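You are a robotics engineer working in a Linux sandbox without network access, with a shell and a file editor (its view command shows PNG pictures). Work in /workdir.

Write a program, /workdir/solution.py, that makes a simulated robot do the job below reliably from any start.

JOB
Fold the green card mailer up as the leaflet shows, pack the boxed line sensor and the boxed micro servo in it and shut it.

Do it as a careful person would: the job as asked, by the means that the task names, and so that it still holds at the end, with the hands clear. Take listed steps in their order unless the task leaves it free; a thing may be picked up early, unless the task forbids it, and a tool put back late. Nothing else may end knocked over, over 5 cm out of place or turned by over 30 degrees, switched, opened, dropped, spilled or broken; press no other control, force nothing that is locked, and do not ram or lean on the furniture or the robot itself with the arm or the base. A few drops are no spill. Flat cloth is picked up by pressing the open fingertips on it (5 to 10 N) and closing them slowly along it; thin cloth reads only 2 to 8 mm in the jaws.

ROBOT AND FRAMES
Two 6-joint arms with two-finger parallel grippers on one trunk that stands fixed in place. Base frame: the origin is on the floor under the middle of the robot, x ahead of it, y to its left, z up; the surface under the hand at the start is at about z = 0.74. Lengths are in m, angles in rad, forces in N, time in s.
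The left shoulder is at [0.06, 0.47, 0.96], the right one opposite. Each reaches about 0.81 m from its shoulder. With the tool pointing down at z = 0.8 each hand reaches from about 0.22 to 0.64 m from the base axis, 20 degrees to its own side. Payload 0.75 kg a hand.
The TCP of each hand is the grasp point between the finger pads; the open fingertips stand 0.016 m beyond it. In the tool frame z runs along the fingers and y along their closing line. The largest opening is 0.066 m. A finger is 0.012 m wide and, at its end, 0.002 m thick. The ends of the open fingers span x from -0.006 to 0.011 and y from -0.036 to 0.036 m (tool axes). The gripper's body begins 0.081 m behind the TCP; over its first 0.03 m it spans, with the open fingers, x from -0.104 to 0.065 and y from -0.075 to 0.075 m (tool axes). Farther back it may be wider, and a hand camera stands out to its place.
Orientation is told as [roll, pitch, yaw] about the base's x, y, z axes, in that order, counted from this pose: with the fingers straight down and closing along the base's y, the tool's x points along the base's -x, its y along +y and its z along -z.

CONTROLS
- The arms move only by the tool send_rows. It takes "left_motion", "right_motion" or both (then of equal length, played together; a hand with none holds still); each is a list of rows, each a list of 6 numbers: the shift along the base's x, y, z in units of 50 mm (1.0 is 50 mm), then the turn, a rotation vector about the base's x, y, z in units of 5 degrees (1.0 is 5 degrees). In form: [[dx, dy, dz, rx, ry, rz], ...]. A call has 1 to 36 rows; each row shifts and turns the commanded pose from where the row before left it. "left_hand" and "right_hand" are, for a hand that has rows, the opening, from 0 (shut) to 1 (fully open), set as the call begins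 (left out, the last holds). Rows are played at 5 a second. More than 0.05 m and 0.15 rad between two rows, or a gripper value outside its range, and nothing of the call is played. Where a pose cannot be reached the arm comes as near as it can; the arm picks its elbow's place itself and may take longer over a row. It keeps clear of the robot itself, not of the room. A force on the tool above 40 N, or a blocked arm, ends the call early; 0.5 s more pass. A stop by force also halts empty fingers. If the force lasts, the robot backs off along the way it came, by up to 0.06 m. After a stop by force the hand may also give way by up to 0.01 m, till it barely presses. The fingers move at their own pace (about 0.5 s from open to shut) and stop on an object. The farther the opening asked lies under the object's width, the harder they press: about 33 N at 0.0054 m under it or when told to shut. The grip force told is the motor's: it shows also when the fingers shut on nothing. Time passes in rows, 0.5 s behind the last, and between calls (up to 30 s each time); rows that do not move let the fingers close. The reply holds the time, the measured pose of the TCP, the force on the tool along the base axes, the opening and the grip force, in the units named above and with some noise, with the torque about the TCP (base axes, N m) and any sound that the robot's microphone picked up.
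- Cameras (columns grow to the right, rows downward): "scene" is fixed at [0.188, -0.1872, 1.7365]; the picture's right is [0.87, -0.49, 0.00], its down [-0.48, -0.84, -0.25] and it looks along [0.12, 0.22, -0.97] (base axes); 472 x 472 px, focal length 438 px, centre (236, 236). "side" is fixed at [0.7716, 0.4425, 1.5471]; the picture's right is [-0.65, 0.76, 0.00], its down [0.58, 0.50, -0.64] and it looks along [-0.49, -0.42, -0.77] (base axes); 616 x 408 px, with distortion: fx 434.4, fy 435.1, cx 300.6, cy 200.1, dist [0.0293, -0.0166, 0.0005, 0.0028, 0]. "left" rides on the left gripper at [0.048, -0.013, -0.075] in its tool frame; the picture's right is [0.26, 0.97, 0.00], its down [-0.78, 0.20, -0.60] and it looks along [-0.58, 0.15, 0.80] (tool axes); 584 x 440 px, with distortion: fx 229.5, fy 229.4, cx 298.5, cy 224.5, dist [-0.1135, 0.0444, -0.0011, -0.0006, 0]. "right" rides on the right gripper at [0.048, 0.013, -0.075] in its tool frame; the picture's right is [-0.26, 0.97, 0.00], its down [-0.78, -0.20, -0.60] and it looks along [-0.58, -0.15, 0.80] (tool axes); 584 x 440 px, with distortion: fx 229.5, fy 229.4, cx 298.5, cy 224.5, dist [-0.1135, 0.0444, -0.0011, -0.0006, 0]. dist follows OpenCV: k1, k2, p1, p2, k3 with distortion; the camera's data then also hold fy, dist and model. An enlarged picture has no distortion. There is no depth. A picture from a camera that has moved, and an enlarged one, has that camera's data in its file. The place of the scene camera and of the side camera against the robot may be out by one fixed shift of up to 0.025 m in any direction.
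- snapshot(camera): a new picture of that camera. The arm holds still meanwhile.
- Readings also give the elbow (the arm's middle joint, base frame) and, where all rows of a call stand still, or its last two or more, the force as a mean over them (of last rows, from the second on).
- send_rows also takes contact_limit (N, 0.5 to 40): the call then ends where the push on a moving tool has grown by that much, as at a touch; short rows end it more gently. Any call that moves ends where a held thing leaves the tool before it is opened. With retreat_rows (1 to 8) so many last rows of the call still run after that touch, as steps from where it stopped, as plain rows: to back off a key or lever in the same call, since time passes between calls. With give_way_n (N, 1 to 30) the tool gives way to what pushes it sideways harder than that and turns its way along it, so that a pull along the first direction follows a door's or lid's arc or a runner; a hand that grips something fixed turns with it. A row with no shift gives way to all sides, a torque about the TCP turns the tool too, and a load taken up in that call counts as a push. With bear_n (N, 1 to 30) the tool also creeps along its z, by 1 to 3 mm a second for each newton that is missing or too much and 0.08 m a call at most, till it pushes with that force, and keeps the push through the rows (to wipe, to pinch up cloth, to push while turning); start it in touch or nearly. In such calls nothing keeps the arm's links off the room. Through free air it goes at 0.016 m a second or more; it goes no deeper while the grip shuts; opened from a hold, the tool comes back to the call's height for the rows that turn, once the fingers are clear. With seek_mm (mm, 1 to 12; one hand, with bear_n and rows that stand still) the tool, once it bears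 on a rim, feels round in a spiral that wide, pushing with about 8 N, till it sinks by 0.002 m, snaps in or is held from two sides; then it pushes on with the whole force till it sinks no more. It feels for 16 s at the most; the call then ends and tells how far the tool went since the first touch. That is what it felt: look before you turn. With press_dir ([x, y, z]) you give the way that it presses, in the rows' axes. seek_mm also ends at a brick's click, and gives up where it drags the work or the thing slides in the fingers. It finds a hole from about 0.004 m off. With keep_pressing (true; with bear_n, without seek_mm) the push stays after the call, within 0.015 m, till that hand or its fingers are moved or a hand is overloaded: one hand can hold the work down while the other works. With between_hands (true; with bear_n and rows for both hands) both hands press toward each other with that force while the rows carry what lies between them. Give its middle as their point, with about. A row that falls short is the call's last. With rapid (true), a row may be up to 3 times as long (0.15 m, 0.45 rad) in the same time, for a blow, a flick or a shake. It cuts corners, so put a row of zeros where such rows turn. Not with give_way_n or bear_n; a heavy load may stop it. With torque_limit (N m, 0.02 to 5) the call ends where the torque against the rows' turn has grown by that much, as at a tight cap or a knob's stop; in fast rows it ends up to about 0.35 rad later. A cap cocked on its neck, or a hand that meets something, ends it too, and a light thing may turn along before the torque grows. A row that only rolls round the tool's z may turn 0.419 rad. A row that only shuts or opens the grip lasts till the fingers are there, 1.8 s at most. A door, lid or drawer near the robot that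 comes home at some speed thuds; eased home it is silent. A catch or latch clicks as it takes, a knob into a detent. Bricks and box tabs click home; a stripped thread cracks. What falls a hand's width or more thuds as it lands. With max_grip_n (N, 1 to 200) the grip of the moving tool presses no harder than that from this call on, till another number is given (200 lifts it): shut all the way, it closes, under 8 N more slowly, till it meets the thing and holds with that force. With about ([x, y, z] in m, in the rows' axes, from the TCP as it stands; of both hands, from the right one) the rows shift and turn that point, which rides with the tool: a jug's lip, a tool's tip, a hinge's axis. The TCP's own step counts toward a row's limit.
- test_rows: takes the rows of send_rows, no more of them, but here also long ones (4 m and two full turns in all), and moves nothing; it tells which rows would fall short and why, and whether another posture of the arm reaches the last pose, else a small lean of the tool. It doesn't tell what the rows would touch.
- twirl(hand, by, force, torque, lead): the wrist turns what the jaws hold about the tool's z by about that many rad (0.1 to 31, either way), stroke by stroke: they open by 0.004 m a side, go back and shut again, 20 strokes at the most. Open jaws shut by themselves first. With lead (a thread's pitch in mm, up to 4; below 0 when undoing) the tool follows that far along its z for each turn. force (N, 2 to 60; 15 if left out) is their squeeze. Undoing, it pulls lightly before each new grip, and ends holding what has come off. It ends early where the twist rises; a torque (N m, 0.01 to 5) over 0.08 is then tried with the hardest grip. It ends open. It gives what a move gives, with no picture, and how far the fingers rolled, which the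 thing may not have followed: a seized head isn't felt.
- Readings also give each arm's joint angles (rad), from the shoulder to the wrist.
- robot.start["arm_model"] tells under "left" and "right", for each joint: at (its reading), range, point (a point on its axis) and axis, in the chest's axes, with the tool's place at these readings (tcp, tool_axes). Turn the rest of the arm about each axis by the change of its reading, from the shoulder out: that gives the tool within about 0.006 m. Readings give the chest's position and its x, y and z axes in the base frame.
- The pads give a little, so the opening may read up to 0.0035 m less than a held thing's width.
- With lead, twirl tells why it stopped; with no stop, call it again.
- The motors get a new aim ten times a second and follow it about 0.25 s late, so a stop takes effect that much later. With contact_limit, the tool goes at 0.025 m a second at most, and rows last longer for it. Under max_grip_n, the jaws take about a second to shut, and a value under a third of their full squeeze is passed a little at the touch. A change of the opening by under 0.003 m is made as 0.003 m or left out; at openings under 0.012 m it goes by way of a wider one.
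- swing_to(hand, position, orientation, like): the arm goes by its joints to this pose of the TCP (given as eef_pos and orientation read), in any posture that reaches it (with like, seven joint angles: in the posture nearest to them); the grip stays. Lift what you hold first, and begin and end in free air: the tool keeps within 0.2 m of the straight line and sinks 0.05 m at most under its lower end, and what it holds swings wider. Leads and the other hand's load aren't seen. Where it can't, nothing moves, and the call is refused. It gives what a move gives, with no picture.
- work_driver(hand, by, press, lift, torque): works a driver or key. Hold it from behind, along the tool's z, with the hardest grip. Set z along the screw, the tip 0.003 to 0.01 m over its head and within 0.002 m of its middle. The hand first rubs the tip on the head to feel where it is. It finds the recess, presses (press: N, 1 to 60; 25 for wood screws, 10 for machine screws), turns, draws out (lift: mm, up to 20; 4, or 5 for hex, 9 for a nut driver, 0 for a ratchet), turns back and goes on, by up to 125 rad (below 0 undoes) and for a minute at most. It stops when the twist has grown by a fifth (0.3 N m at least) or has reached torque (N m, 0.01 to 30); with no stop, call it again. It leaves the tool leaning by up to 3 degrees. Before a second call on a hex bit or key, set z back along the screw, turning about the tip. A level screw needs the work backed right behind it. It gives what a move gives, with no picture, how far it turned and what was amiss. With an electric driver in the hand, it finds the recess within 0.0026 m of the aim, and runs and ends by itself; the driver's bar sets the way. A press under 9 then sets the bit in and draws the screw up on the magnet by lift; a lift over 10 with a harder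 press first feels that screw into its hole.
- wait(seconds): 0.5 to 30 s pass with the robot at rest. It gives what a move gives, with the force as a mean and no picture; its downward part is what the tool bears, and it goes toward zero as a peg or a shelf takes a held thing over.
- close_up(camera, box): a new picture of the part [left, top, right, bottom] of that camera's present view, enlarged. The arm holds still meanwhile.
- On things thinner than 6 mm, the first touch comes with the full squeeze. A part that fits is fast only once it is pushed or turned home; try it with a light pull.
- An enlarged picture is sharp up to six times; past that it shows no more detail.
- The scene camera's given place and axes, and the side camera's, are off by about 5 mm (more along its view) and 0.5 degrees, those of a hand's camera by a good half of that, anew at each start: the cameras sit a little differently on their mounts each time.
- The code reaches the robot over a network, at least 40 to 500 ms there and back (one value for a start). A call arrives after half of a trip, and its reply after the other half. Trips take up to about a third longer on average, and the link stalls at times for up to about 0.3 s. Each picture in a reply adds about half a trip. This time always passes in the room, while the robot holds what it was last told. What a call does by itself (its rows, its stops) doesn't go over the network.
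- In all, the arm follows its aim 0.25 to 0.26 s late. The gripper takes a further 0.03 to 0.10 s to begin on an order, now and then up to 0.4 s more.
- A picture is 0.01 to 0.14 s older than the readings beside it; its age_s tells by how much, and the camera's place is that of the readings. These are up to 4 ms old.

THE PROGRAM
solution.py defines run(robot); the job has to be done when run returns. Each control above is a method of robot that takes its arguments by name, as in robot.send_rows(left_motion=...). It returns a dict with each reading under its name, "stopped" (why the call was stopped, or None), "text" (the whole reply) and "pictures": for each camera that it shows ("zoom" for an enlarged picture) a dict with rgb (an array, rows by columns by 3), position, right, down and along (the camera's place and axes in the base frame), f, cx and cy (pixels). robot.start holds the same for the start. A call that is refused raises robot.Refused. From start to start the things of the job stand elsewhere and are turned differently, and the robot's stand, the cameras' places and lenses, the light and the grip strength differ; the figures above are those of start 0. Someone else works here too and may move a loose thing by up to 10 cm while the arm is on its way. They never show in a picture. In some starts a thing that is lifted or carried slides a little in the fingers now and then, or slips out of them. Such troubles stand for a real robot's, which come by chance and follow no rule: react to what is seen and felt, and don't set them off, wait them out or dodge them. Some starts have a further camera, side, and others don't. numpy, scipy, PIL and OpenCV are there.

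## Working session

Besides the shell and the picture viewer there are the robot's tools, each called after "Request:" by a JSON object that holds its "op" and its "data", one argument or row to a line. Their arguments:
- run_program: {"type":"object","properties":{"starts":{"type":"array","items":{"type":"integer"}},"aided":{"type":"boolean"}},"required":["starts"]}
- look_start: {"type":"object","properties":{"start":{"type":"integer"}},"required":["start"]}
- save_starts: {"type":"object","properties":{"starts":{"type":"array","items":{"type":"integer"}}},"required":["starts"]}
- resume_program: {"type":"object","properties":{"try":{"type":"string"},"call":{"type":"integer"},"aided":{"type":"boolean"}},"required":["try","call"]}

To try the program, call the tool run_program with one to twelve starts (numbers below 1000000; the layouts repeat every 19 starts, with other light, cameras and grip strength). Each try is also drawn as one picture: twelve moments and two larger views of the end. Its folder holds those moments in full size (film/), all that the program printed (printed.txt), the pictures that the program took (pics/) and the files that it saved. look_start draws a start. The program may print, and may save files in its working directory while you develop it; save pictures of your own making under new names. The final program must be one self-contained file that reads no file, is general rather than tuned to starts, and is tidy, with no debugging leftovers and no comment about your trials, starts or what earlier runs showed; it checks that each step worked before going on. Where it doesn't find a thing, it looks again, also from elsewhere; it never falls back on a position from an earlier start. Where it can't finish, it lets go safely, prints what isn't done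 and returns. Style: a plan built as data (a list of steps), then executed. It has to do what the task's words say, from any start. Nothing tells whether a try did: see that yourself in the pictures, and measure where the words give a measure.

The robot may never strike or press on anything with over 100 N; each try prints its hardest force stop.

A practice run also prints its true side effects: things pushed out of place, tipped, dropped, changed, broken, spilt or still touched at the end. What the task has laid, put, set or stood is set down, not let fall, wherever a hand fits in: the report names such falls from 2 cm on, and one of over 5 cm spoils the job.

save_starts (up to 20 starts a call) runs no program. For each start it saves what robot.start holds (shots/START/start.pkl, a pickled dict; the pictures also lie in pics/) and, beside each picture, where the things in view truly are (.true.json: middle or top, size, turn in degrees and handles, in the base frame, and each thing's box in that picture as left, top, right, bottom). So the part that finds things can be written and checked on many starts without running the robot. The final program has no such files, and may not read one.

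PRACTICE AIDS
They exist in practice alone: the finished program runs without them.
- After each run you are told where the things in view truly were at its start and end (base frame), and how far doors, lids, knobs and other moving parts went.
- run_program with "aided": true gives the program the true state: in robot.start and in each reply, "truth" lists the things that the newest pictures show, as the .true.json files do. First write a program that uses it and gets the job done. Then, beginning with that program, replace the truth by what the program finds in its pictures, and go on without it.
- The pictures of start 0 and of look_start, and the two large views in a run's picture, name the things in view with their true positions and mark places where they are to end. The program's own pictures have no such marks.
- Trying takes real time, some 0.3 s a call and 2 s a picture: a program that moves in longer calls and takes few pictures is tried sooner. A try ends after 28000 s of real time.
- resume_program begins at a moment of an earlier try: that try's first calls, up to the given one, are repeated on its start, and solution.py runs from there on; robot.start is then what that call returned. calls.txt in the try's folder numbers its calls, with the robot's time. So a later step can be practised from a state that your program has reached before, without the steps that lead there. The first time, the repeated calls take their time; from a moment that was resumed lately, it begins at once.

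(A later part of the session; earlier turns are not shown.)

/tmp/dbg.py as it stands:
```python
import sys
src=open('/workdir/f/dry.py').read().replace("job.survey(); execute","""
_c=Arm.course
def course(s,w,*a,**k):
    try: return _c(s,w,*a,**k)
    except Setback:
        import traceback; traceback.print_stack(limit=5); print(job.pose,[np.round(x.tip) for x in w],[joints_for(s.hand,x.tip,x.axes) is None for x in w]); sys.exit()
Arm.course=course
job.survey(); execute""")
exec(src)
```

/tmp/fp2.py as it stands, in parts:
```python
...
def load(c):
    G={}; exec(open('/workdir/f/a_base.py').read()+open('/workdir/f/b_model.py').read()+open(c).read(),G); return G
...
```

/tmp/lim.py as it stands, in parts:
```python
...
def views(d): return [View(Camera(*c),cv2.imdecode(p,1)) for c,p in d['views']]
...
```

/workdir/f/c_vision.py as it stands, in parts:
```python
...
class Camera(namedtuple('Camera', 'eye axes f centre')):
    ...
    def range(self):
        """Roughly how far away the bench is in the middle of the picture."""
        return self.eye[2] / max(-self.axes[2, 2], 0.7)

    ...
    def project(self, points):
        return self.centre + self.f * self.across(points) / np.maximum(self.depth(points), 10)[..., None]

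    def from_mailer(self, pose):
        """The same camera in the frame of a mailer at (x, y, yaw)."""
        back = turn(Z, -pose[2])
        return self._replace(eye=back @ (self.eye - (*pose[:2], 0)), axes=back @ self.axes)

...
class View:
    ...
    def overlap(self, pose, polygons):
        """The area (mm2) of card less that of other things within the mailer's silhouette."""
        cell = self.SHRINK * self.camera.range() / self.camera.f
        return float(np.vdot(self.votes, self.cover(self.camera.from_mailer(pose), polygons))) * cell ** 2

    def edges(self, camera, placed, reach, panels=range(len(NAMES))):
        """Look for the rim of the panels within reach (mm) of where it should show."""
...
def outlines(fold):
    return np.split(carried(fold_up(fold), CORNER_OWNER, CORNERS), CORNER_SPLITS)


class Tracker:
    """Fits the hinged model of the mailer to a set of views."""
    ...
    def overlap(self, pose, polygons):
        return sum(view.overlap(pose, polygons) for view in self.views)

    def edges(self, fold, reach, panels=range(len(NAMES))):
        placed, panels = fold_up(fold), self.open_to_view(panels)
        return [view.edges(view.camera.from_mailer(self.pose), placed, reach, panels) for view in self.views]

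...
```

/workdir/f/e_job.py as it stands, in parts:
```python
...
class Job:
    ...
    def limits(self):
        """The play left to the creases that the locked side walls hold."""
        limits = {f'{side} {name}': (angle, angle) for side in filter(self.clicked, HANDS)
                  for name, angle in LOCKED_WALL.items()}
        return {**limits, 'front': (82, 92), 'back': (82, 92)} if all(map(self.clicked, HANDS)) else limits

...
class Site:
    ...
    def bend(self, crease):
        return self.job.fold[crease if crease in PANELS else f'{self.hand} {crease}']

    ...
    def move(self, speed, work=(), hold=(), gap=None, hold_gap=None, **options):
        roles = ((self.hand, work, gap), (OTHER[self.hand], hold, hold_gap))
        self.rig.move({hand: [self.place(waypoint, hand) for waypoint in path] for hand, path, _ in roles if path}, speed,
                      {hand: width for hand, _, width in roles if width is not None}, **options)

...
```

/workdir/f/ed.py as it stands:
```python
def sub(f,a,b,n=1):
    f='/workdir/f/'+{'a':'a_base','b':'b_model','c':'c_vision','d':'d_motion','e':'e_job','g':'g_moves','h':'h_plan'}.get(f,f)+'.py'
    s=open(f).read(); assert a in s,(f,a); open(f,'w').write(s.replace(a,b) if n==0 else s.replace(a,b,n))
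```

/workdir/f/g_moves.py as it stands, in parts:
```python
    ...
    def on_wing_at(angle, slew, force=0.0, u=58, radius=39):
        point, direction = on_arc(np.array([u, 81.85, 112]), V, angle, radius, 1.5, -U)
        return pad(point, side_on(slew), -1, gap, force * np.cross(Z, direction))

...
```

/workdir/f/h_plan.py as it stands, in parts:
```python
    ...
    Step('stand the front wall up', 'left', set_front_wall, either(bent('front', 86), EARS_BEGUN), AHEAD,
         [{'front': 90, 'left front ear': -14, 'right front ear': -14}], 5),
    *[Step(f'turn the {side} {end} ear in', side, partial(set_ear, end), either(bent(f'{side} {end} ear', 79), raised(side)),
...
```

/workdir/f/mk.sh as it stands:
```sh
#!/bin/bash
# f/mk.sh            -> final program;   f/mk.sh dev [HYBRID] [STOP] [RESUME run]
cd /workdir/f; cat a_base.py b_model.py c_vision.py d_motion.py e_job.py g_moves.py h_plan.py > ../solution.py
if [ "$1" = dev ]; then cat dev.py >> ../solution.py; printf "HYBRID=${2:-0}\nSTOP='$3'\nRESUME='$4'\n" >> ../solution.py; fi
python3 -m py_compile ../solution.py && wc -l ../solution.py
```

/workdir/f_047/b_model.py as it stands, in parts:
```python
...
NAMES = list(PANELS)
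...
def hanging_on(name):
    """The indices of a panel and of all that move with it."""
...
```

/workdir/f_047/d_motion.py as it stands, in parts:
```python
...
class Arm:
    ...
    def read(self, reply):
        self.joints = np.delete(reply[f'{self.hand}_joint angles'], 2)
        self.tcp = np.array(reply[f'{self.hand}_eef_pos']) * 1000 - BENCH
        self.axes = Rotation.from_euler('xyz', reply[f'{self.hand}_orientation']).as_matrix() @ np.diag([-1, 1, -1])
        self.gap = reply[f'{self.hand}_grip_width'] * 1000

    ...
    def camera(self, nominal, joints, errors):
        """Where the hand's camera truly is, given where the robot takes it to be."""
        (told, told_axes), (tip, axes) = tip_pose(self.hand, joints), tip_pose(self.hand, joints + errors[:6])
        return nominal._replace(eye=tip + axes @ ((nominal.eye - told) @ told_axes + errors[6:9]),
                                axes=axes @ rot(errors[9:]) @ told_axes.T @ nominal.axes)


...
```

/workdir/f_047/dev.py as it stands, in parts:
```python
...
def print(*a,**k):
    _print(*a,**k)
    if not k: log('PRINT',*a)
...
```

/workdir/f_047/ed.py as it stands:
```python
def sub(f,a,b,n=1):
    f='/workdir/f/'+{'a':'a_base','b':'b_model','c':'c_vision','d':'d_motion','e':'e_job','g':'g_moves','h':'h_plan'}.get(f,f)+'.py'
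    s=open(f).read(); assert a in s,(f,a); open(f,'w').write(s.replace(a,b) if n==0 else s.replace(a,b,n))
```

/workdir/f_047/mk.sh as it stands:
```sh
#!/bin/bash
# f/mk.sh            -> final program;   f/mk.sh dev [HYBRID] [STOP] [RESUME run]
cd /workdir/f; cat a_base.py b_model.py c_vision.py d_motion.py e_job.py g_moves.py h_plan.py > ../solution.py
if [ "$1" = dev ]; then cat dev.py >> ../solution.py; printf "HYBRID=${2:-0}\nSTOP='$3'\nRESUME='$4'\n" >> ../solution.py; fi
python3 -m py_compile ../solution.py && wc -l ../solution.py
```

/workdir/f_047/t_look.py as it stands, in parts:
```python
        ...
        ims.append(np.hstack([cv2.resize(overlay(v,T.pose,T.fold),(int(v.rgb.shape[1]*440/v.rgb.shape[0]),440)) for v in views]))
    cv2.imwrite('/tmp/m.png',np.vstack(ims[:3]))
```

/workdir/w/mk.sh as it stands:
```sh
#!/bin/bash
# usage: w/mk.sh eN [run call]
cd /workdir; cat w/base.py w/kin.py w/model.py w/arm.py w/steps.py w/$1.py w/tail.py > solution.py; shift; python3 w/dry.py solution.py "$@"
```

```bash
cd /workdir; for s in 0 3 13; do grep -n "" runs/047_start$s/log.txt | awk '/STEP raise a wing 0/{p=1} /STEP raise a wing 1/{p=0} p' | cut -c1-175 | tail -7; done;  echo; grep -n "" runs/047_start1/log.txt | awk '/STEP turn the right wing in 0/{p=1} /STEP turn the right wing in 1/{p=0} p' | cut -c1-175
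```

```text
46:  120 raise_wing:996 l[173 107 11]e[-4 4 -4]F[-4 4 0]g66 r[172 -46 8]e[-2 -1 -2]F[-4 -4 2]g0 M[343 10 4]  
47:  122 raise_wing:997 l[174 106 9]e[-3 3 0]F[-9 8 10]g66 r[173 -43 6]e[-1 2 1]F[6 6 21]g0 M[343 10 4]  
48:  124 raise_wing:999 l[177 100 8]e[-0 -0 -0]F[-12 26 11]g66 r[173 -44 6]e[-1 1 1]F[6 -5 27]g0 M[343 10 4]  
49:  128 raise_wing:1001 l[177 36 53]e[1 -4 0]F[-4 4 1]g66 r[173 -45 6]e[-1 -0 1]F[3 2 21]g0 M[344 11 3] Lw7 
50:  131 raise_wing:1003 l[133 177 111]e[3 -3 1]F[5 -2 -2]g66 r[155 -89 91]e[4 1 1]F[4 4 -1]g0 M[345 12 3] Lw7 
51:  135 to_lookout:752 l[9 300 213]e[2 -5 3]F[4 -2 0]g66 r[-24 -312 212]e[5 2 2]F[3 2 1]g66 M[345 12 3] Lw7 
52:135.1 SURVEY [347.4 7.3 2.4] q0.97 Li5 Lw8 Ri5 | dpose[2.4 -4.7 -0.6] Li:0/5 Ri:0/5
55:  143 drag_blank:1435 l[2 183 7]e[2 1 2]F[-0 1 4]g0 r[-1 -179 7]e[-1 3 2]F[-1 -1 5]g0 M[357 19 0]  
56:  145 drag_blank:1436 l[3 182 6]e[3 0 1]F[-0 3 12]g0 r[-0 -179 6]e[-0 3 1]F[0 1 8]g0 M[357 19 0]  
57:  147 drag_blank:1437 l[-34 173 6]e[-3 -4 1]F[6 1 3]g0 r[9 -189 6]e[6 -3 1]F[-6 -1 12]g0 M[348 11 5]  
58:  148 drag_blank:1439 l[-3 179 9]e[-2 -3 1]F[2 -2 -3]g0 r[6 -185 9]e[6 -3 1]F[0 0 -3]g0 M[348 10 5]  
59:  150 drag_blank:1440 l[-2 180 80]e[-2 -2 0]F[0 1 -2]g0 r[5 -185 79]e[5 -3 -1]F[1 0 -4]g0 M[348 10 5]  
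60:  152 to_lookout:752 l[13 300 210]e[-2 -1 0]F[0 -0 -1]g66 r[-30 -316 210]e[4 1 0]F[-0 -1 -2]g66 M[348 10 5]  
61:151.8 SURVEY [350.1 6.0 4.8] q0.97 Li5 Lw9 Ri4 | dpose[2.1 -4.0 -0.2] Li:0/5
46:  107 raise_wing:996 l[175 105 13]e[-2 2 -3]F[-4 2 0]g66 r[173 -45 9]e[-1 -1 -1]F[-5 -4 2]g0 M[345 12 4]  
47:  110 raise_wing:997 l[174 105 10]e[-3 2 1]F[-9 7 11]g66 r[172 -45 5]e[-2 -0 0]F[5 4 22]g0 M[344 11 4]  
48:  112 raise_wing:999 l[175 98 10]e[-2 -3 1]F[-6 20 9]g66 r[172 -45 6]e[-2 -0 1]F[6 -3 25]g0 M[344 11 4]  
49:  115 raise_wing:1001 l[176 39 53]e[0 -1 0]F[-5 4 1]g66 r[172 -47 5]e[-2 -2 0]F[-0 -0 20]g0 M[345 12 4] Lw10 
50:  119 raise_wing:1003 l[134 178 112]e[4 -1 2]F[4 -2 -1]g66 r[152 -89 91]e[2 1 1]F[4 4 -1]g0 M[346 13 4] Lw10 
51:  122 to_lookout:752 l[16 299 214]e[3 -4 4]F[3 -1 0]g66 r[-30 -315 214]e[3 1 4]F[3 2 -1]g66 M[346 13 4] Lw10 
52:122.5 SURVEY [345.4 7.8 3.7] q0.98 Li5 Lw10 Ri5 | dpose[-0.6 -5.2 -0.3] Li:-0/5 Ri:-0/5

284:STEP turn the right wing in 0
285:  703 set_wing:1314 r[109 -207 126]e[-1 3 1]F[-5 -2 0]g60 l[-27 2 101]e[-3 -1 1]F[-3 4 0]g0 M[398 8 -2] F86 B88 
286:  704 set_wing:1316 r[128 -163 113]e[-1 2 1]F[-4 -3 1]g60 l[1 5 31]e[3 2 3]F[-2 3 2]g0 M[398 8 -2] F86 B88 
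287:  708 set_wing:1317 r[116 -112 112]e[1 0 0]F[-4 -3 1]g60 l[3 3 6]e[5 -0 1]F[4 -6 17]g0 M[398 8 -2] F86 B88 
288:  710 set_wing:1318 r[64 -112 111]e[-3 6 -1]F[7 1 -3]g59 M[398 8 -2] F86 B91 Rw24 
289:  712 set_wing:1319 r[84 -74 107]e[24 -24 -5]F[-4 -14 0]g60 M[399 13 0] F86 B91 lid5 Rw37 
290:  713 set_wing:1321 r[80 -71 107]e[20 -21 -5]F[-2 -11 0]g40 M[401 15 1] F86 B91 Rw53 
291:  714 set_wing:1322 r[78 -70 107]e[22 -22 -5]F[7 -5 -3]g22 M[402 16 2] F86 B89 Rw56 
292:  725 set_wing:1323 M[402 16 2] F86 B89 lid3 Rw38 
293:  726 set_wing:1324 r[82 -70 112]e[26 -22 -0]F[9 -6 -1]g49 M[401 16 1] F86 B91 lid4 Rw38 
294:  727 set_wing:1325 r[49 -122 120]e[4 2 -2]F[4 2 -2]g50 M[397 14 -2] F86 B91 lid4 Rw37 
295:  730 set_wing:1326 r[-7 -198 141]e[3 2 1]F[3 2 -2]g50 l[-57 60 117]e[3 0 -3]F[2 -3 -1]g0 M[398 12 -2] F86 B91 Lw87 Rw37 
296:  734 to_lookout:752 l[-77 295 209]e[2 -3 -1]F[3 -1 1]g66 r[-49 -321 213]e[2 0 3]F[0 -1 -2]g66 M[398 12 -2] Lw87 Rw37 
297:734.1 SURVEY [400.7 13.0 -2.5] q0.90 F87 B93 tk-3 Lo90 Lt63 Li127 Lfe93 Lbe92 Lw86 Ro93 Rt53 Ri133 Rfe90 Rbe88 Rw35 | dpose[2.7 1.0 -0.5] Lt:81/63 Li:98/127 Rt:82/53 Ri:98
298:   packed {'line sensor': '[10 -32 -0]', 'micro servo': '[12 40 3]'}
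```

```bash
cd /workdir; grep -h "set_wing:1318" runs/047_start*/log.txt | cut -c1-120; cat > /tmp/ear.py <<'EOF'
import sys; A=sys.argv[1:]; sys.argv=sys.argv[:1]; exec(open('/tmp/lim.py').read())
d=pickle.load(open(A[0],'rb')); vs=views(d); ims=[]
f={**d['fold'],'left front ear':92}; t=Tracker(vs,d['pose'],f)
for a in range(-40,112,10):
    g={**f,'left front ear':a}; print(a,[round(v.overlap(t.pose,outlines(g))-v.overlap(t.pose,outlines(f))) for v in vs],[int(e.verdict.sum()) for e in t.edges(g,1.8,hanging_on('left front ear'))])
for v,(c,p) in zip(vs,d['views']):
    im=cv2.imdecode(p,1)[...,::-1].copy(); cam=v.camera.from_mailer(t.pose)
    vote=v.layers[...,1]; im2=im.copy(); im2[vote>.5]=(0,255,0); im2[vote<-.5]=(0,0,255)
    for n,o in zip(NAMES,outlines(d['fold'])):
        if n=='left front ear': [cv2.polylines(i,[np.int32(cam.project(o))],True,(255,0,0),1) for i in(im,im2)]
    ims.append(cv2.resize(np.vstack([im,im2]),None,fx=400/im.shape[0],fy=400/im.shape[0]))
cv2.imwrite('/tmp/m.png',np.hstack(ims))
EOF
python3 /tmp/ear.py runs/047_start6/survey_0340.9.pkl
```

```text
  775 set_wing:1318 l[57 109 111]e[-10 -9 -1]F[6 -1 -2]g59 M[397 7 0] F86 B91 Lw45 
  816 set_wing:1318 r[64 -112 110]e[-3 6 -2]F[7 0 -3]g59 M[397 8 0] F86 B91 Rw24 
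  674 set_wing:1318 l[57 108 111]e[-10 -9 -1]F[6 -2 -2]g59 M[399 9 -2] F86 B89 Lw48 
  710 set_wing:1318 r[64 -112 111]e[-3 6 -1]F[7 1 -3]g59 M[398 8 -2] F86 B91 Rw24 
  745 set_wing:1318 r[64 -112 113]e[-3 6 1]F[4 2 -2]g59 M[398 13 -2] F86 B91 
  708 set_wing:1318 l[58 108 112]e[-9 -10 0]F[5 -2 -3]g59 M[392 -3 -1] F86 B91 Lw46 
  744 set_wing:1318 r[60 -112 110]e[-7 6 -2]F[7 -0 -4]g59 M[392 -3 -1] F86 B90 Rw37 
  734 set_wing:1318 l[57 108 112]e[-10 -10 0]F[7 -0 -1]g59 M[399 12 -1] F87 B91 Lw43 
  773 set_wing:1318 r[61 -112 111]e[-5 6 -1]F[8 1 -4]g59 M[399 12 -1] F87 B91 Rw29 
  715 set_wing:1318 l[57 108 110]e[-10 -10 -2]F[5 -2 -1]g59 M[400 3 -1] F86 B91 Lw46 
  754 set_wing:1318 r[61 -112 109]e[-6 6 -3]F[7 -0 -3]g59 M[399 3 -1] F86 B91 Rw28 
  742 set_wing:1318 l[57 109 110]e[-10 -8 -2]F[6 -0 -3]g59 M[397 12 -2] F87 B91 Lw45 
  781 set_wing:1318 r[62 -112 109]e[-5 7 -3]F[8 0 -4]g59 M[395 13 -2] F87 B91 Rw31 
  849 set_wing:1318 l[57 107 112]e[-10 -10 -0]F[7 -1 -2]g59 M[403 -2 -1] F87 B91 Lw48 
  888 set_wing:1318 r[62 -112 110]e[-5 5 -2]F[8 -1 -4]g58 M[403 -2 -1] F87 B91 Rw26 
-40 [-407, -1442, -934] [-27, -26, -31]
-30 [-358, -1106, -706] [-24, -23, -30]
-20 [-293, -794, -501] [-15, -20, -29]
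-10 [-202, -398, -251] [-11, -9, -28]
0 [0, 0, -57] [15, 17, -10]
10 [0, 0, -23] [-9, 1, -6]
20 [0, 0, -27] [-11, 0, -1]
30 [0, 0, -15] [-10, -3, -7]
40 [0, 0, -5] [-11, -2, -13]
50 [0, 0, 0] [-11, 5, -20]
60 [0, 0, 0] [-9, 4, -17]
70 [0, 0, 0] [-8, 6, -17]
80 [0, 0, 0] [-6, 15, -11]
90 [0, 0, 0] [10, 23, -22]
100 [0, 0, 0] [-6, 10, 0]
110 [0, 0, 0] [-6, 4, -13]
```

View /tmp/m.png

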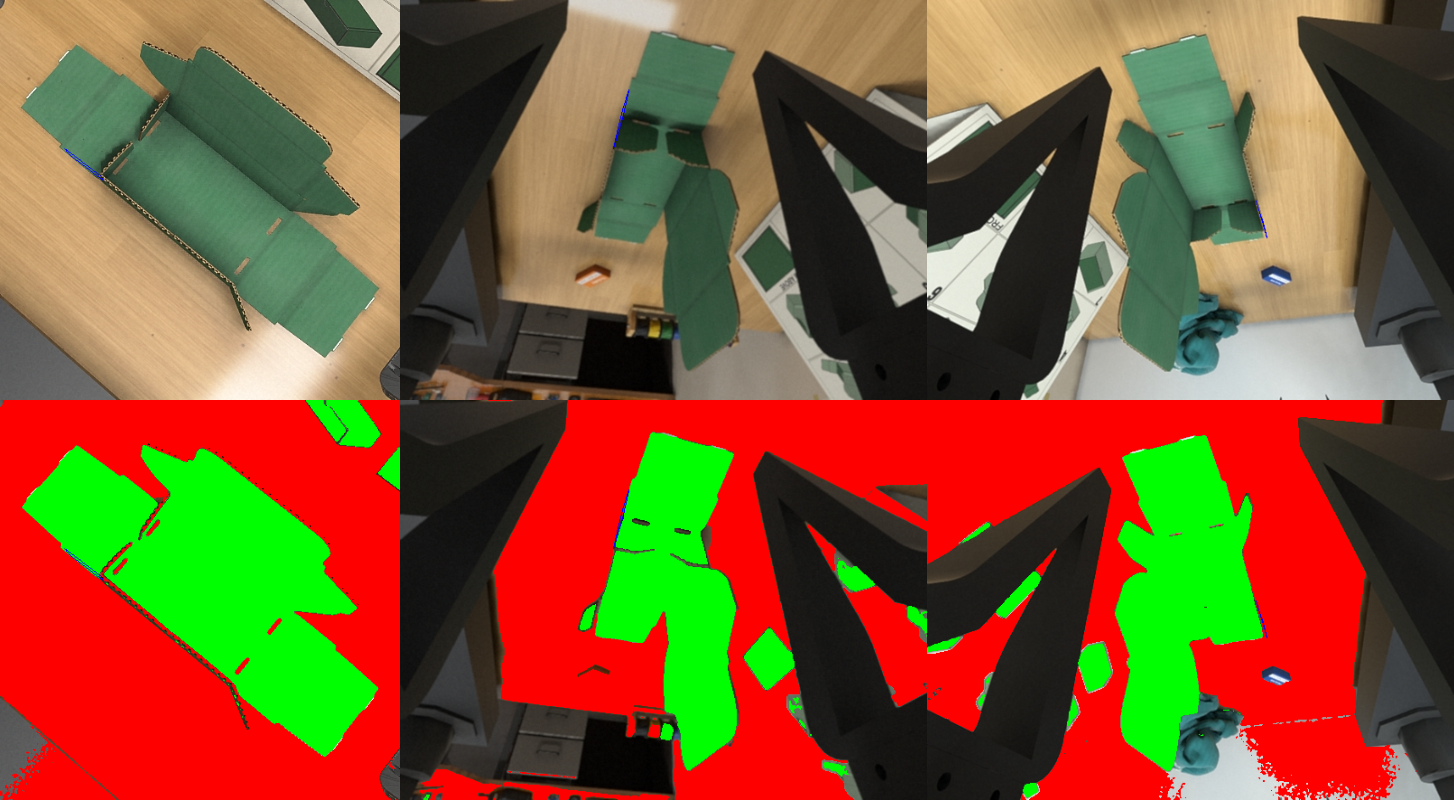

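```bash
cd /workdir/f; cat > /tmp/p4.py <<'EOF'
from ed import sub
sub('c','''        self.fold[crease] = max([self.fold[crease], *np.arange(*self.limits[crease], 4.0)], key=score)
''','''        angles = np.arange(*self.limits[crease], 4.0)
        if crease.endswith('ear'):
            angles = angles[abs(angles) > 10]  # in line with its wall, an ear mimics the edge of the side flap
        self.fold[crease] = max([self.fold[crease], *angles], key=score)
''')
sub('g','''    site.move(40, [on_wing_at(0, -6, 0.5), on_wing_at(25, 0, drive, 52)], rest=int(start < 20))
    site.move(60, [on_wing_at(50, 0, 1, 52), on_wing_at(75, 0, 1, 54), on_wing_at(100, -4, 1), on_wing_at(132, -10, 1, 60, 40)], rest=1)
''','''    site.move(40, [on_wing_at(0, -6, 0.5), on_wing_at(22, 0, drive, 52, 42), on_wing_at(42, 0, drive, 52, 42)], rest=1)
    site.move(60, [on_wing_at(62, 0, 1.5, 52, 41), on_wing_at(80, 0, 1, 54), on_wing_at(100, -4, 1),
                   on_wing_at(132, -10, 1, 60, 40)], rest=1)
''')
sub('g',"    start, drive = site.bend('wing'), 3 if site.bend('wing') < 20 else 1\n","    drive = 3 if site.bend('wing') < 45 else 1\n")
EOF
PYTHONPATH=. python3 /tmp/p4.py; cd ..; grep -B4 "between the fingers" runs/047_start{3,10,14}/log.txt | cut -c1-200;  grep -n "" runs/047_start8/log.txt | awk '/STEP roll the left side wall over 0/{p=1} /STEP roll the left side wall over 1/{p=0} p' | cut -c1-175
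```

```text
runs/047_start3/log.txt-  730 pick_up:1257 l[26 468 89]e[1 -1 -1]F[1 -0 0]g66 M[388 0 1] F86 
runs/047_start3/log.txt-  733 pick_up:1264 l[17 403 30]e[3 -2 0]F[0 0 2]g66 M[388 0 1] F86 
runs/047_start3/log.txt-  734 pick_up:1265 l[15 406 6]e[0 0 0]F[1 -1 1]g66 M[388 0 1] F86 
runs/047_start3/log.txt-  738 pick_up:1266 l[14 404 6]e[-1 -1 -0]F[1 0 0]g0 M[388 0 1] F86 
runs/047_start3/log.txt:PRINT Setback while trying to pack the boxed micro servo: the boxed micro servo is not between the fingers
--
runs/047_start10/log.txt-  65 pick_up:1257 r[137 -254 89]e[-2 0 -1]F[-3 -1 1]g66 M[299 -90 -8]  
runs/047_start10/log.txt-  67 pick_up:1264 r[117 -195 30]e[-3 -1 -0]F[-0 -1 1]g66 M[299 -90 -8]  
runs/047_start10/log.txt-  68 pick_up:1265 r[119 -194 6]e[0 0 -0]F[-0 -0 2]g66 M[299 -90 -8]  
runs/047_start10/log.txt-  72 pick_up:1266 r[119 -193 5]e[0 1 -1]F[-1 -1 -0]g0 M[299 -90 -8]  
runs/047_start10/log.txt:PRINT Setback while trying to set the boxed line sensor aside: the boxed line sensor is not between the fingers
--
runs/047_start14/log.txt-  71 pick_up:1257 l[60 317 89]e[0 -1 -1]F[0 0 2]g66 M[285 21 -1]  
runs/047_start14/log.txt-  73 pick_up:1264 l[47 258 30]e[-1 0 0]F[-2 2 2]g66 M[285 21 -1]  
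runs/047_start14/log.txt-  74 pick_up:1265 l[51 256 7]e[2 -2 1]F[0 -0 0]g66 M[285 21 -1]  
runs/047_start14/log.txt-  78 pick_up:1266 l[50 257 7]e[2 -1 1]F[-0 2 2]g0 M[285 21 -1]  
runs/047_start14/log.txt:PRINT Setback while trying to set the boxed micro servo aside: the boxed micro servo is not between the fingers
197:STEP roll the left side wall over 0
198:  534 roll_side:1202 l[-4 194 123]e[0 -4 1]F[0 -0 2]g48 r[-17 -36 95]e[-3 -3 -0]F[-2 -4 0]g0 M[396 -2 1] F87 B84 
199:  536 roll_side:1203 l[-6 194 81]e[-2 -4 1]F[1 -0 2]g48 r[-1 -36 12]e[-0 -3 -2]F[-3 -3 2]g0 M[396 -2 1] F87 B84 
200:  538 roll_side:1204 r[1 -35 4]e[1 -2 -1]F[1 2 16]g0 M[396 -2 1] F87 B84 
201:  541 roll_side:1205 l[-4 102 81]e[-0 2 -2]F[-4 5 1]g48 M[396 -2 1] F87 B84 Lo90 Lt32 
202:  542 roll_side:1207 l[-2 87 73]e[1 4 -1]F[-3 5 2]g48 M[396 -2 1] F87 B84 Lo90 Lt56 Li11 
203:  543 roll_side:1208 l[-1 77 66]e[2 2 1]F[-2 5 3]g48 M[396 -2 1] F87 B84 Lo90 Lt75 Li10 
204:  546 roll_side:1209 r[-14 -97 142]e[1 3 2]F[2 3 -1]g0 M[396 -3 1] F87 B84 Lo90 Lt75 Li10 
205:  557 roll_side:1210 r[105 -184 126]e[-0 1 1]F[-5 -1 1]g0 M[396 -4 1] F87 B84 Lo90 Lt75 Li9 
206:  559 roll_side:1211 r[109 -75 86]e[1 3 1]F[-6 -3 2]g0 M[396 -4 1] F87 B84 Lo90 Lt76 Li9 
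207:  561 roll_side:1212 r[64 -79 84]e[2 -1 -1]F[5 3 -2]g0 M[396 -5 1] F87 B84 Lo90 Lt76 Li9 
208:  563 roll_side:1213 l[-1 75 48]e[2 -1 3]F[-2 4 3]g48 M[396 -5 1] F87 B84 Lo90 Lt99 Li14 
209:  564 roll_side:1214 l[-2 75 31]e[2 -2 3]F[-3 2 3]g39 M[396 -4 1] F87 B84 Lo90 Lt98 Li40 
210:  566 roll_side:1215 l[-2 82 14]e[1 -1 2]F[1 -2 4]g27 M[396 -3 0] F87 B84 Lo89 Lt98 Li63 
211:  568 roll_side:1217 l[-2 87 14]e[1 -1 2]F[1 -4 -1]g8 M[396 -6 1] F87 B84 Lo90 Lt70 Li110 Ro44 
212:  570 roll_side:1221 l[-2 88 14]e[1 -0 2]F[1 -2 -1]g9 M[396 -5 1] F87 B84 Lo90 Lt70 Li110 Ro44 
213:  572 roll_side:1222 l[-2 89 6]e[1 1 1]F[-0 -2 8]g9 M[396 -4 1] F87 B84 Lo90 Lt70 Li110 Ro44 
214:  574 roll_side:1223 r[109 -187 124]e[4 -2 -1]F[6 2 -1]g0 M[396 -4 1] F87 B91 Lo90 Lt70 Li110 Ro44 
215:  585 roll_side:1224 r[-18 -45 109]e[-4 -0 -1]F[-3 -3 -0]g0 M[396 -4 1] F87 B91 Lo90 Lt70 Li110 Ro44 
216:  587 roll_side:1225 r[-3 -42 14]e[-3 -2 0]F[-2 -3 1]g0 M[396 -4 1] F87 B91 Lo90 Lt70 Li110 Ro44 
217:  589 roll_side:1226 r[-3 -42 5]e[-2 -2 -0]F[-2 -1 14]g0 M[396 -4 1] F87 B91 Lo90 Lt70 Li110 Ro44 
218:  590 roll_side:1227 l[-0 92 12]e[3 2 -0]F[3 -4 -2]g30 M[396 -4 1] F87 B91 Lo90 Lt69 Li109 Ro44 
219:  592 roll_side:1228 l[-1 104 20]e[2 0 0]F[3 -4 -2]g66 M[396 -4 1] F87 B91 Lo90 Lt69 Li109 Ro44 
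220:  594 roll_side:1229 l[-18 170 151]e[2 -0 1]F[3 -3 -1]g66 M[396 -4 1] F87 B91 Lo90 Lt69 Li109 Ro44 
221:  597 roll_side:1230 r[-23 -108 162]e[2 2 2]F[2 2 -1]g0 M[396 -4 1] F87 B91 Lo88 Lt65 Li109 Ro44 
222:  601 to_lookout:752 l[-52 314 213]e[3 -1 3]F[3 -2 -0]g66 r[-66 -304 212]e[1 1 2]F[3 1 -0]g66 M[396 -4 1] Lo88 Lt65 Li65 Ro44 
223:600.9 SURVEY [395.7 -5.0 0.5] q0.85 F87 B90 lid3 Lo87 Lt67 Li123 Lfe94 Lbe92 Lw7 Ro45 Rt36 Ri-15 Rfe91 Rbe94 | dpose[-0.3 -1.0 -0.5] Ri:1/-15 Rt:23/36 Lfe:90/94 Li:65/123
224:STEP click the left wall's tabs home 0
225:  609 seat_tabs:1236 l[-14 112 107]e[-2 2 -3]F[-3 3 -1]g0 M[396 -4 1] F87 B91 
226:  611 seat_tabs:1237 l[-3 88 69]e[-1 2 -3]F[-2 4 1]g0 M[396 -4 1] F87 B91 
227:  614 seat_tabs:1238 l[0 84 64]e[0 -2 2]F[0 -1 17]g0 M[397 -5 1] F87 B91 Lt88 Li50 
228:  616 seat_tabs:1239 l[-11 109 122]e[4 -1 2]F[3 -3 -0]g0 M[398 -5 1] F87 B91 Lo52 Lt56 Li53 
229:  619 to_lookout:752 l[-55 316 214]e[3 0 4]F[3 -2 0]g66 r[-64 -304 212]e[-0 0 2]F[2 1 -1]g66 M[398 -5 1] Lo52 Lt56 Li53 
230:618.7 SURVEY [397.3 -6.5 0.4] q0.85 F86 B90 Lo53 Lt44 Li63 Lfe78 Lbe80 Lw7 Ro43 Rt36 Ri-11 Rfe91 Rbe94 | dpose[-0.7 -1.5 -0.6] Ri:1/-11 Rt:23/36 Lt:56/44 Li:53/63 Lfe:89/7
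```

```bash
cd /workdir; for s in 3 10 14; do grep "LOCATE\|PRINT" runs/047_start$s/log.txt | head -8 | cut -c1-170; echo; done; cd f; python3 /tmp/dbg.py 349 2 1 2>&1 | tail -5; python3 /tmp/ear.py ../runs/047_start6/survey_0340.9.pkl >/dev/null; cat t_look.py
```

```text
LOCATE boxed line sensor [420 -223 120] [ 418. -215.  -63.    8.]
LOCATE boxed micro servo [409 406 82] [398. 407. -97.   8.]
LOCATE boxed line sensor [418 -223 123] [ 418. -215.  -63.    8.]
LOCATE boxed line sensor [404 -379 -63] [ 403. -372.  -63.    8.]
LOCATE boxed micro servo [409 404 82] [398. 407. -97.   8.]
PRINT Setback while trying to pack the boxed micro servo: the boxed micro servo is not between the fingers
LOCATE boxed micro servo [462 344 69] [ 452.  348. -108.    8.]
LOCATE boxed micro servo [397 36 -3] [393.  40. 180.  11.]

LOCATE boxed line sensor [395 -298 99] [ 391. -301.  -78.    8.]
LOCATE boxed micro servo [414 334 72] [ 411.  331. -109.    8.]
LOCATE boxed line sensor [396 -298 99] [ 391. -301.  -78.    8.]
PRINT Setback while trying to set the boxed line sensor aside: the boxed line sensor is not between the fingers
LOCATE boxed line sensor [342 -374 -87] [ 338. -374.  -86.    8.]
LOCATE boxed line sensor [370 -381 -87] [ 365. -382.  -87.    8.]
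LOCATE boxed micro servo [414 334 72] [ 411.  331. -109.    8.]
LOCATE boxed line sensor [370 -381 -87] [ 365. -382.  -87.    8.]

LOCATE boxed line sensor [366 -322 -75] [ 362. -320.  -74.    8.]
LOCATE boxed micro servo [345 280 75] [ 339.  281. -103.    8.]
LOCATE boxed micro servo [343 278 78] [ 339.  281. -103.    8.]
PRINT Setback while trying to set the boxed micro servo aside: the boxed micro servo is not between the fingers
LOCATE boxed micro servo [412 255 84] [406. 256. -99.   8.]
LOCATE boxed micro servo [404 384 78] [397. 381. -99.   8.]
LOCATE boxed micro servo [404 382 82] [397. 381. -99.   8.]
LOCATE boxed micro servo [405 43 0] [ 401.   44. -179.   11.]

    set_front_wall:147 lrail-lid=7
    set_wing:365 lrail-left wing=8
sim time 908
"""offline tracker test on the old look pkls"""
import pickle,glob,sys,time,os
for f in('a_base','b_model','c_vision'): exec(open(f'/workdir/f/{f}.py').read())
OLD={}
for f in('base','kin','arm','model','vis','cal'): exec(open(f'/workdir/w/{f}.py').read(),OLD)
def pin(c):
    if 'dist' not in c: return c['rgb']
    K=np.array([[c['f'],0,c['cx']-.5],[0,c['fy'],c['cy']-.5],[0,0,1]]); K2=K.copy(); K2[1,1]=c['f']
    return cv2.undistort(c['rgb'],K,np.array(c['dist']),None,K2)
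MAP={'front':'front','back':'back','lid':'lid','tuckflap':'tuck'}
for s,S in(('L','left'),('R','right')):
    for a,b in(('outer','outer'),('top','top'),('inner','inner'),('frontear','front ear'),('backear','back ear'),('lidwing','wing')): MAP[s+a]=f'{S} {b}'
def overlay(v,pose,fold):
    im=np.uint8(v.rgb.clip(0,255))[:,:,::-1].copy(); c=v.camera.from_mailer(pose); pl=fold_up(fold); e=v.edges(c,pl,1.8)
    for p,k in zip(c.project(carried(pl,e.owner,e.local)),e.verdict): cv2.circle(im,tuple(np.int32(p)),1,{1:(255,255,0),0:(0,255,255),-1:(0,0,255)}[k],-1)
    return im
if __name__=='__main__':
    pose0,cal=pickle.load(open('/workdir/w/cal7.pkl','rb')); pose0=np.array([pose0[0]*1e3,pose0[1]*1e3,np.degrees(pose0[2])])
    st=pickle.load(open('/workdir/shots/7/start.pkl','rb'))['pictures']['scene']; v=View(Camera.of(st),st['rgb']); FLAT={n:0 for n in CREASES}
    t=time.time(); T=Tracker([v],(0,0,0),FLAT); T.search(); print(T.pose,time.time()-t)
    c,piv,C=sight_blank(v,T.pose,np.array([25,25,25,.01,.01,.02])); Q=turn(Z,pose0[2]); scene=c._replace(eye=Q@c.eye+[*pose0[:2],0],axes=Q@c.axes); print(scene.eye-v.camera.eye,np.sqrt(np.diag(C)))
    rng=np.random.default_rng(0); ims=[]
    for f in sorted(glob.glob('/workdir/runs/0[34][7893]_start7/look_*scene.pkl')):
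        if len(sys.argv)>1 and not any(k in f for k in sys.argv[1:]): continue
        views=[]
        for cam in('left','right','scene'):
            d=pickle.load(open(f.replace('scene',cam),'rb')); p=d['r']['pictures'][cam]; p={k:(np.array(x) if isinstance(x,list) else x) for k,x in p.items()}
            if cam=='scene': views.append(View(scene,p['rgb']))
            else: views.append(View(Camera.of(OLD['hand_camera'](p,cam,np.delete(d['last'][cam+'_joint angles'],2),cal[cam])),pin(p)))
        ang={**d['ang'],**OLD['angles'](d['r'])}; true={n:0 for n in CREASES}; true.update({MAP[k]:x for k,x in ang.items()}); tp=np.array([d['M'][0]*1e3,d['M'][1]*1e3,np.degrees(d['yaw'])])
        t=time.time(); T=Tracker(views,tp+rng.normal(0,1,3)*[6,6,3],{k:x+rng.normal(0,4) for k,x in true.items()}); q=T.fit()
        print(f[14:17],f[30:-10],f'{time.time()-t:.1f}s q={q:.2f}',np.round(T.pose-tp,1),{k:(round(true[k]),round(T.fold[k])) for k in true if abs(T.fold[k]-true[k])>6})
        ims.append(np.hstack([cv2.resize(overlay(v,T.pose,T.fold),(int(v.rgb.shape[1]*440/v.rgb.shape[0]),440)) for v in views]))
    cv2.imwrite('/tmp/m.png',np.vstack(ims[:3]))
```

```bash
cd /workdir; f/mk.sh dev 0 '' '' && python3 -c "import ast;ast.parse(open('solution.py').read())"
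```

```text
1752 ../solution.py
```

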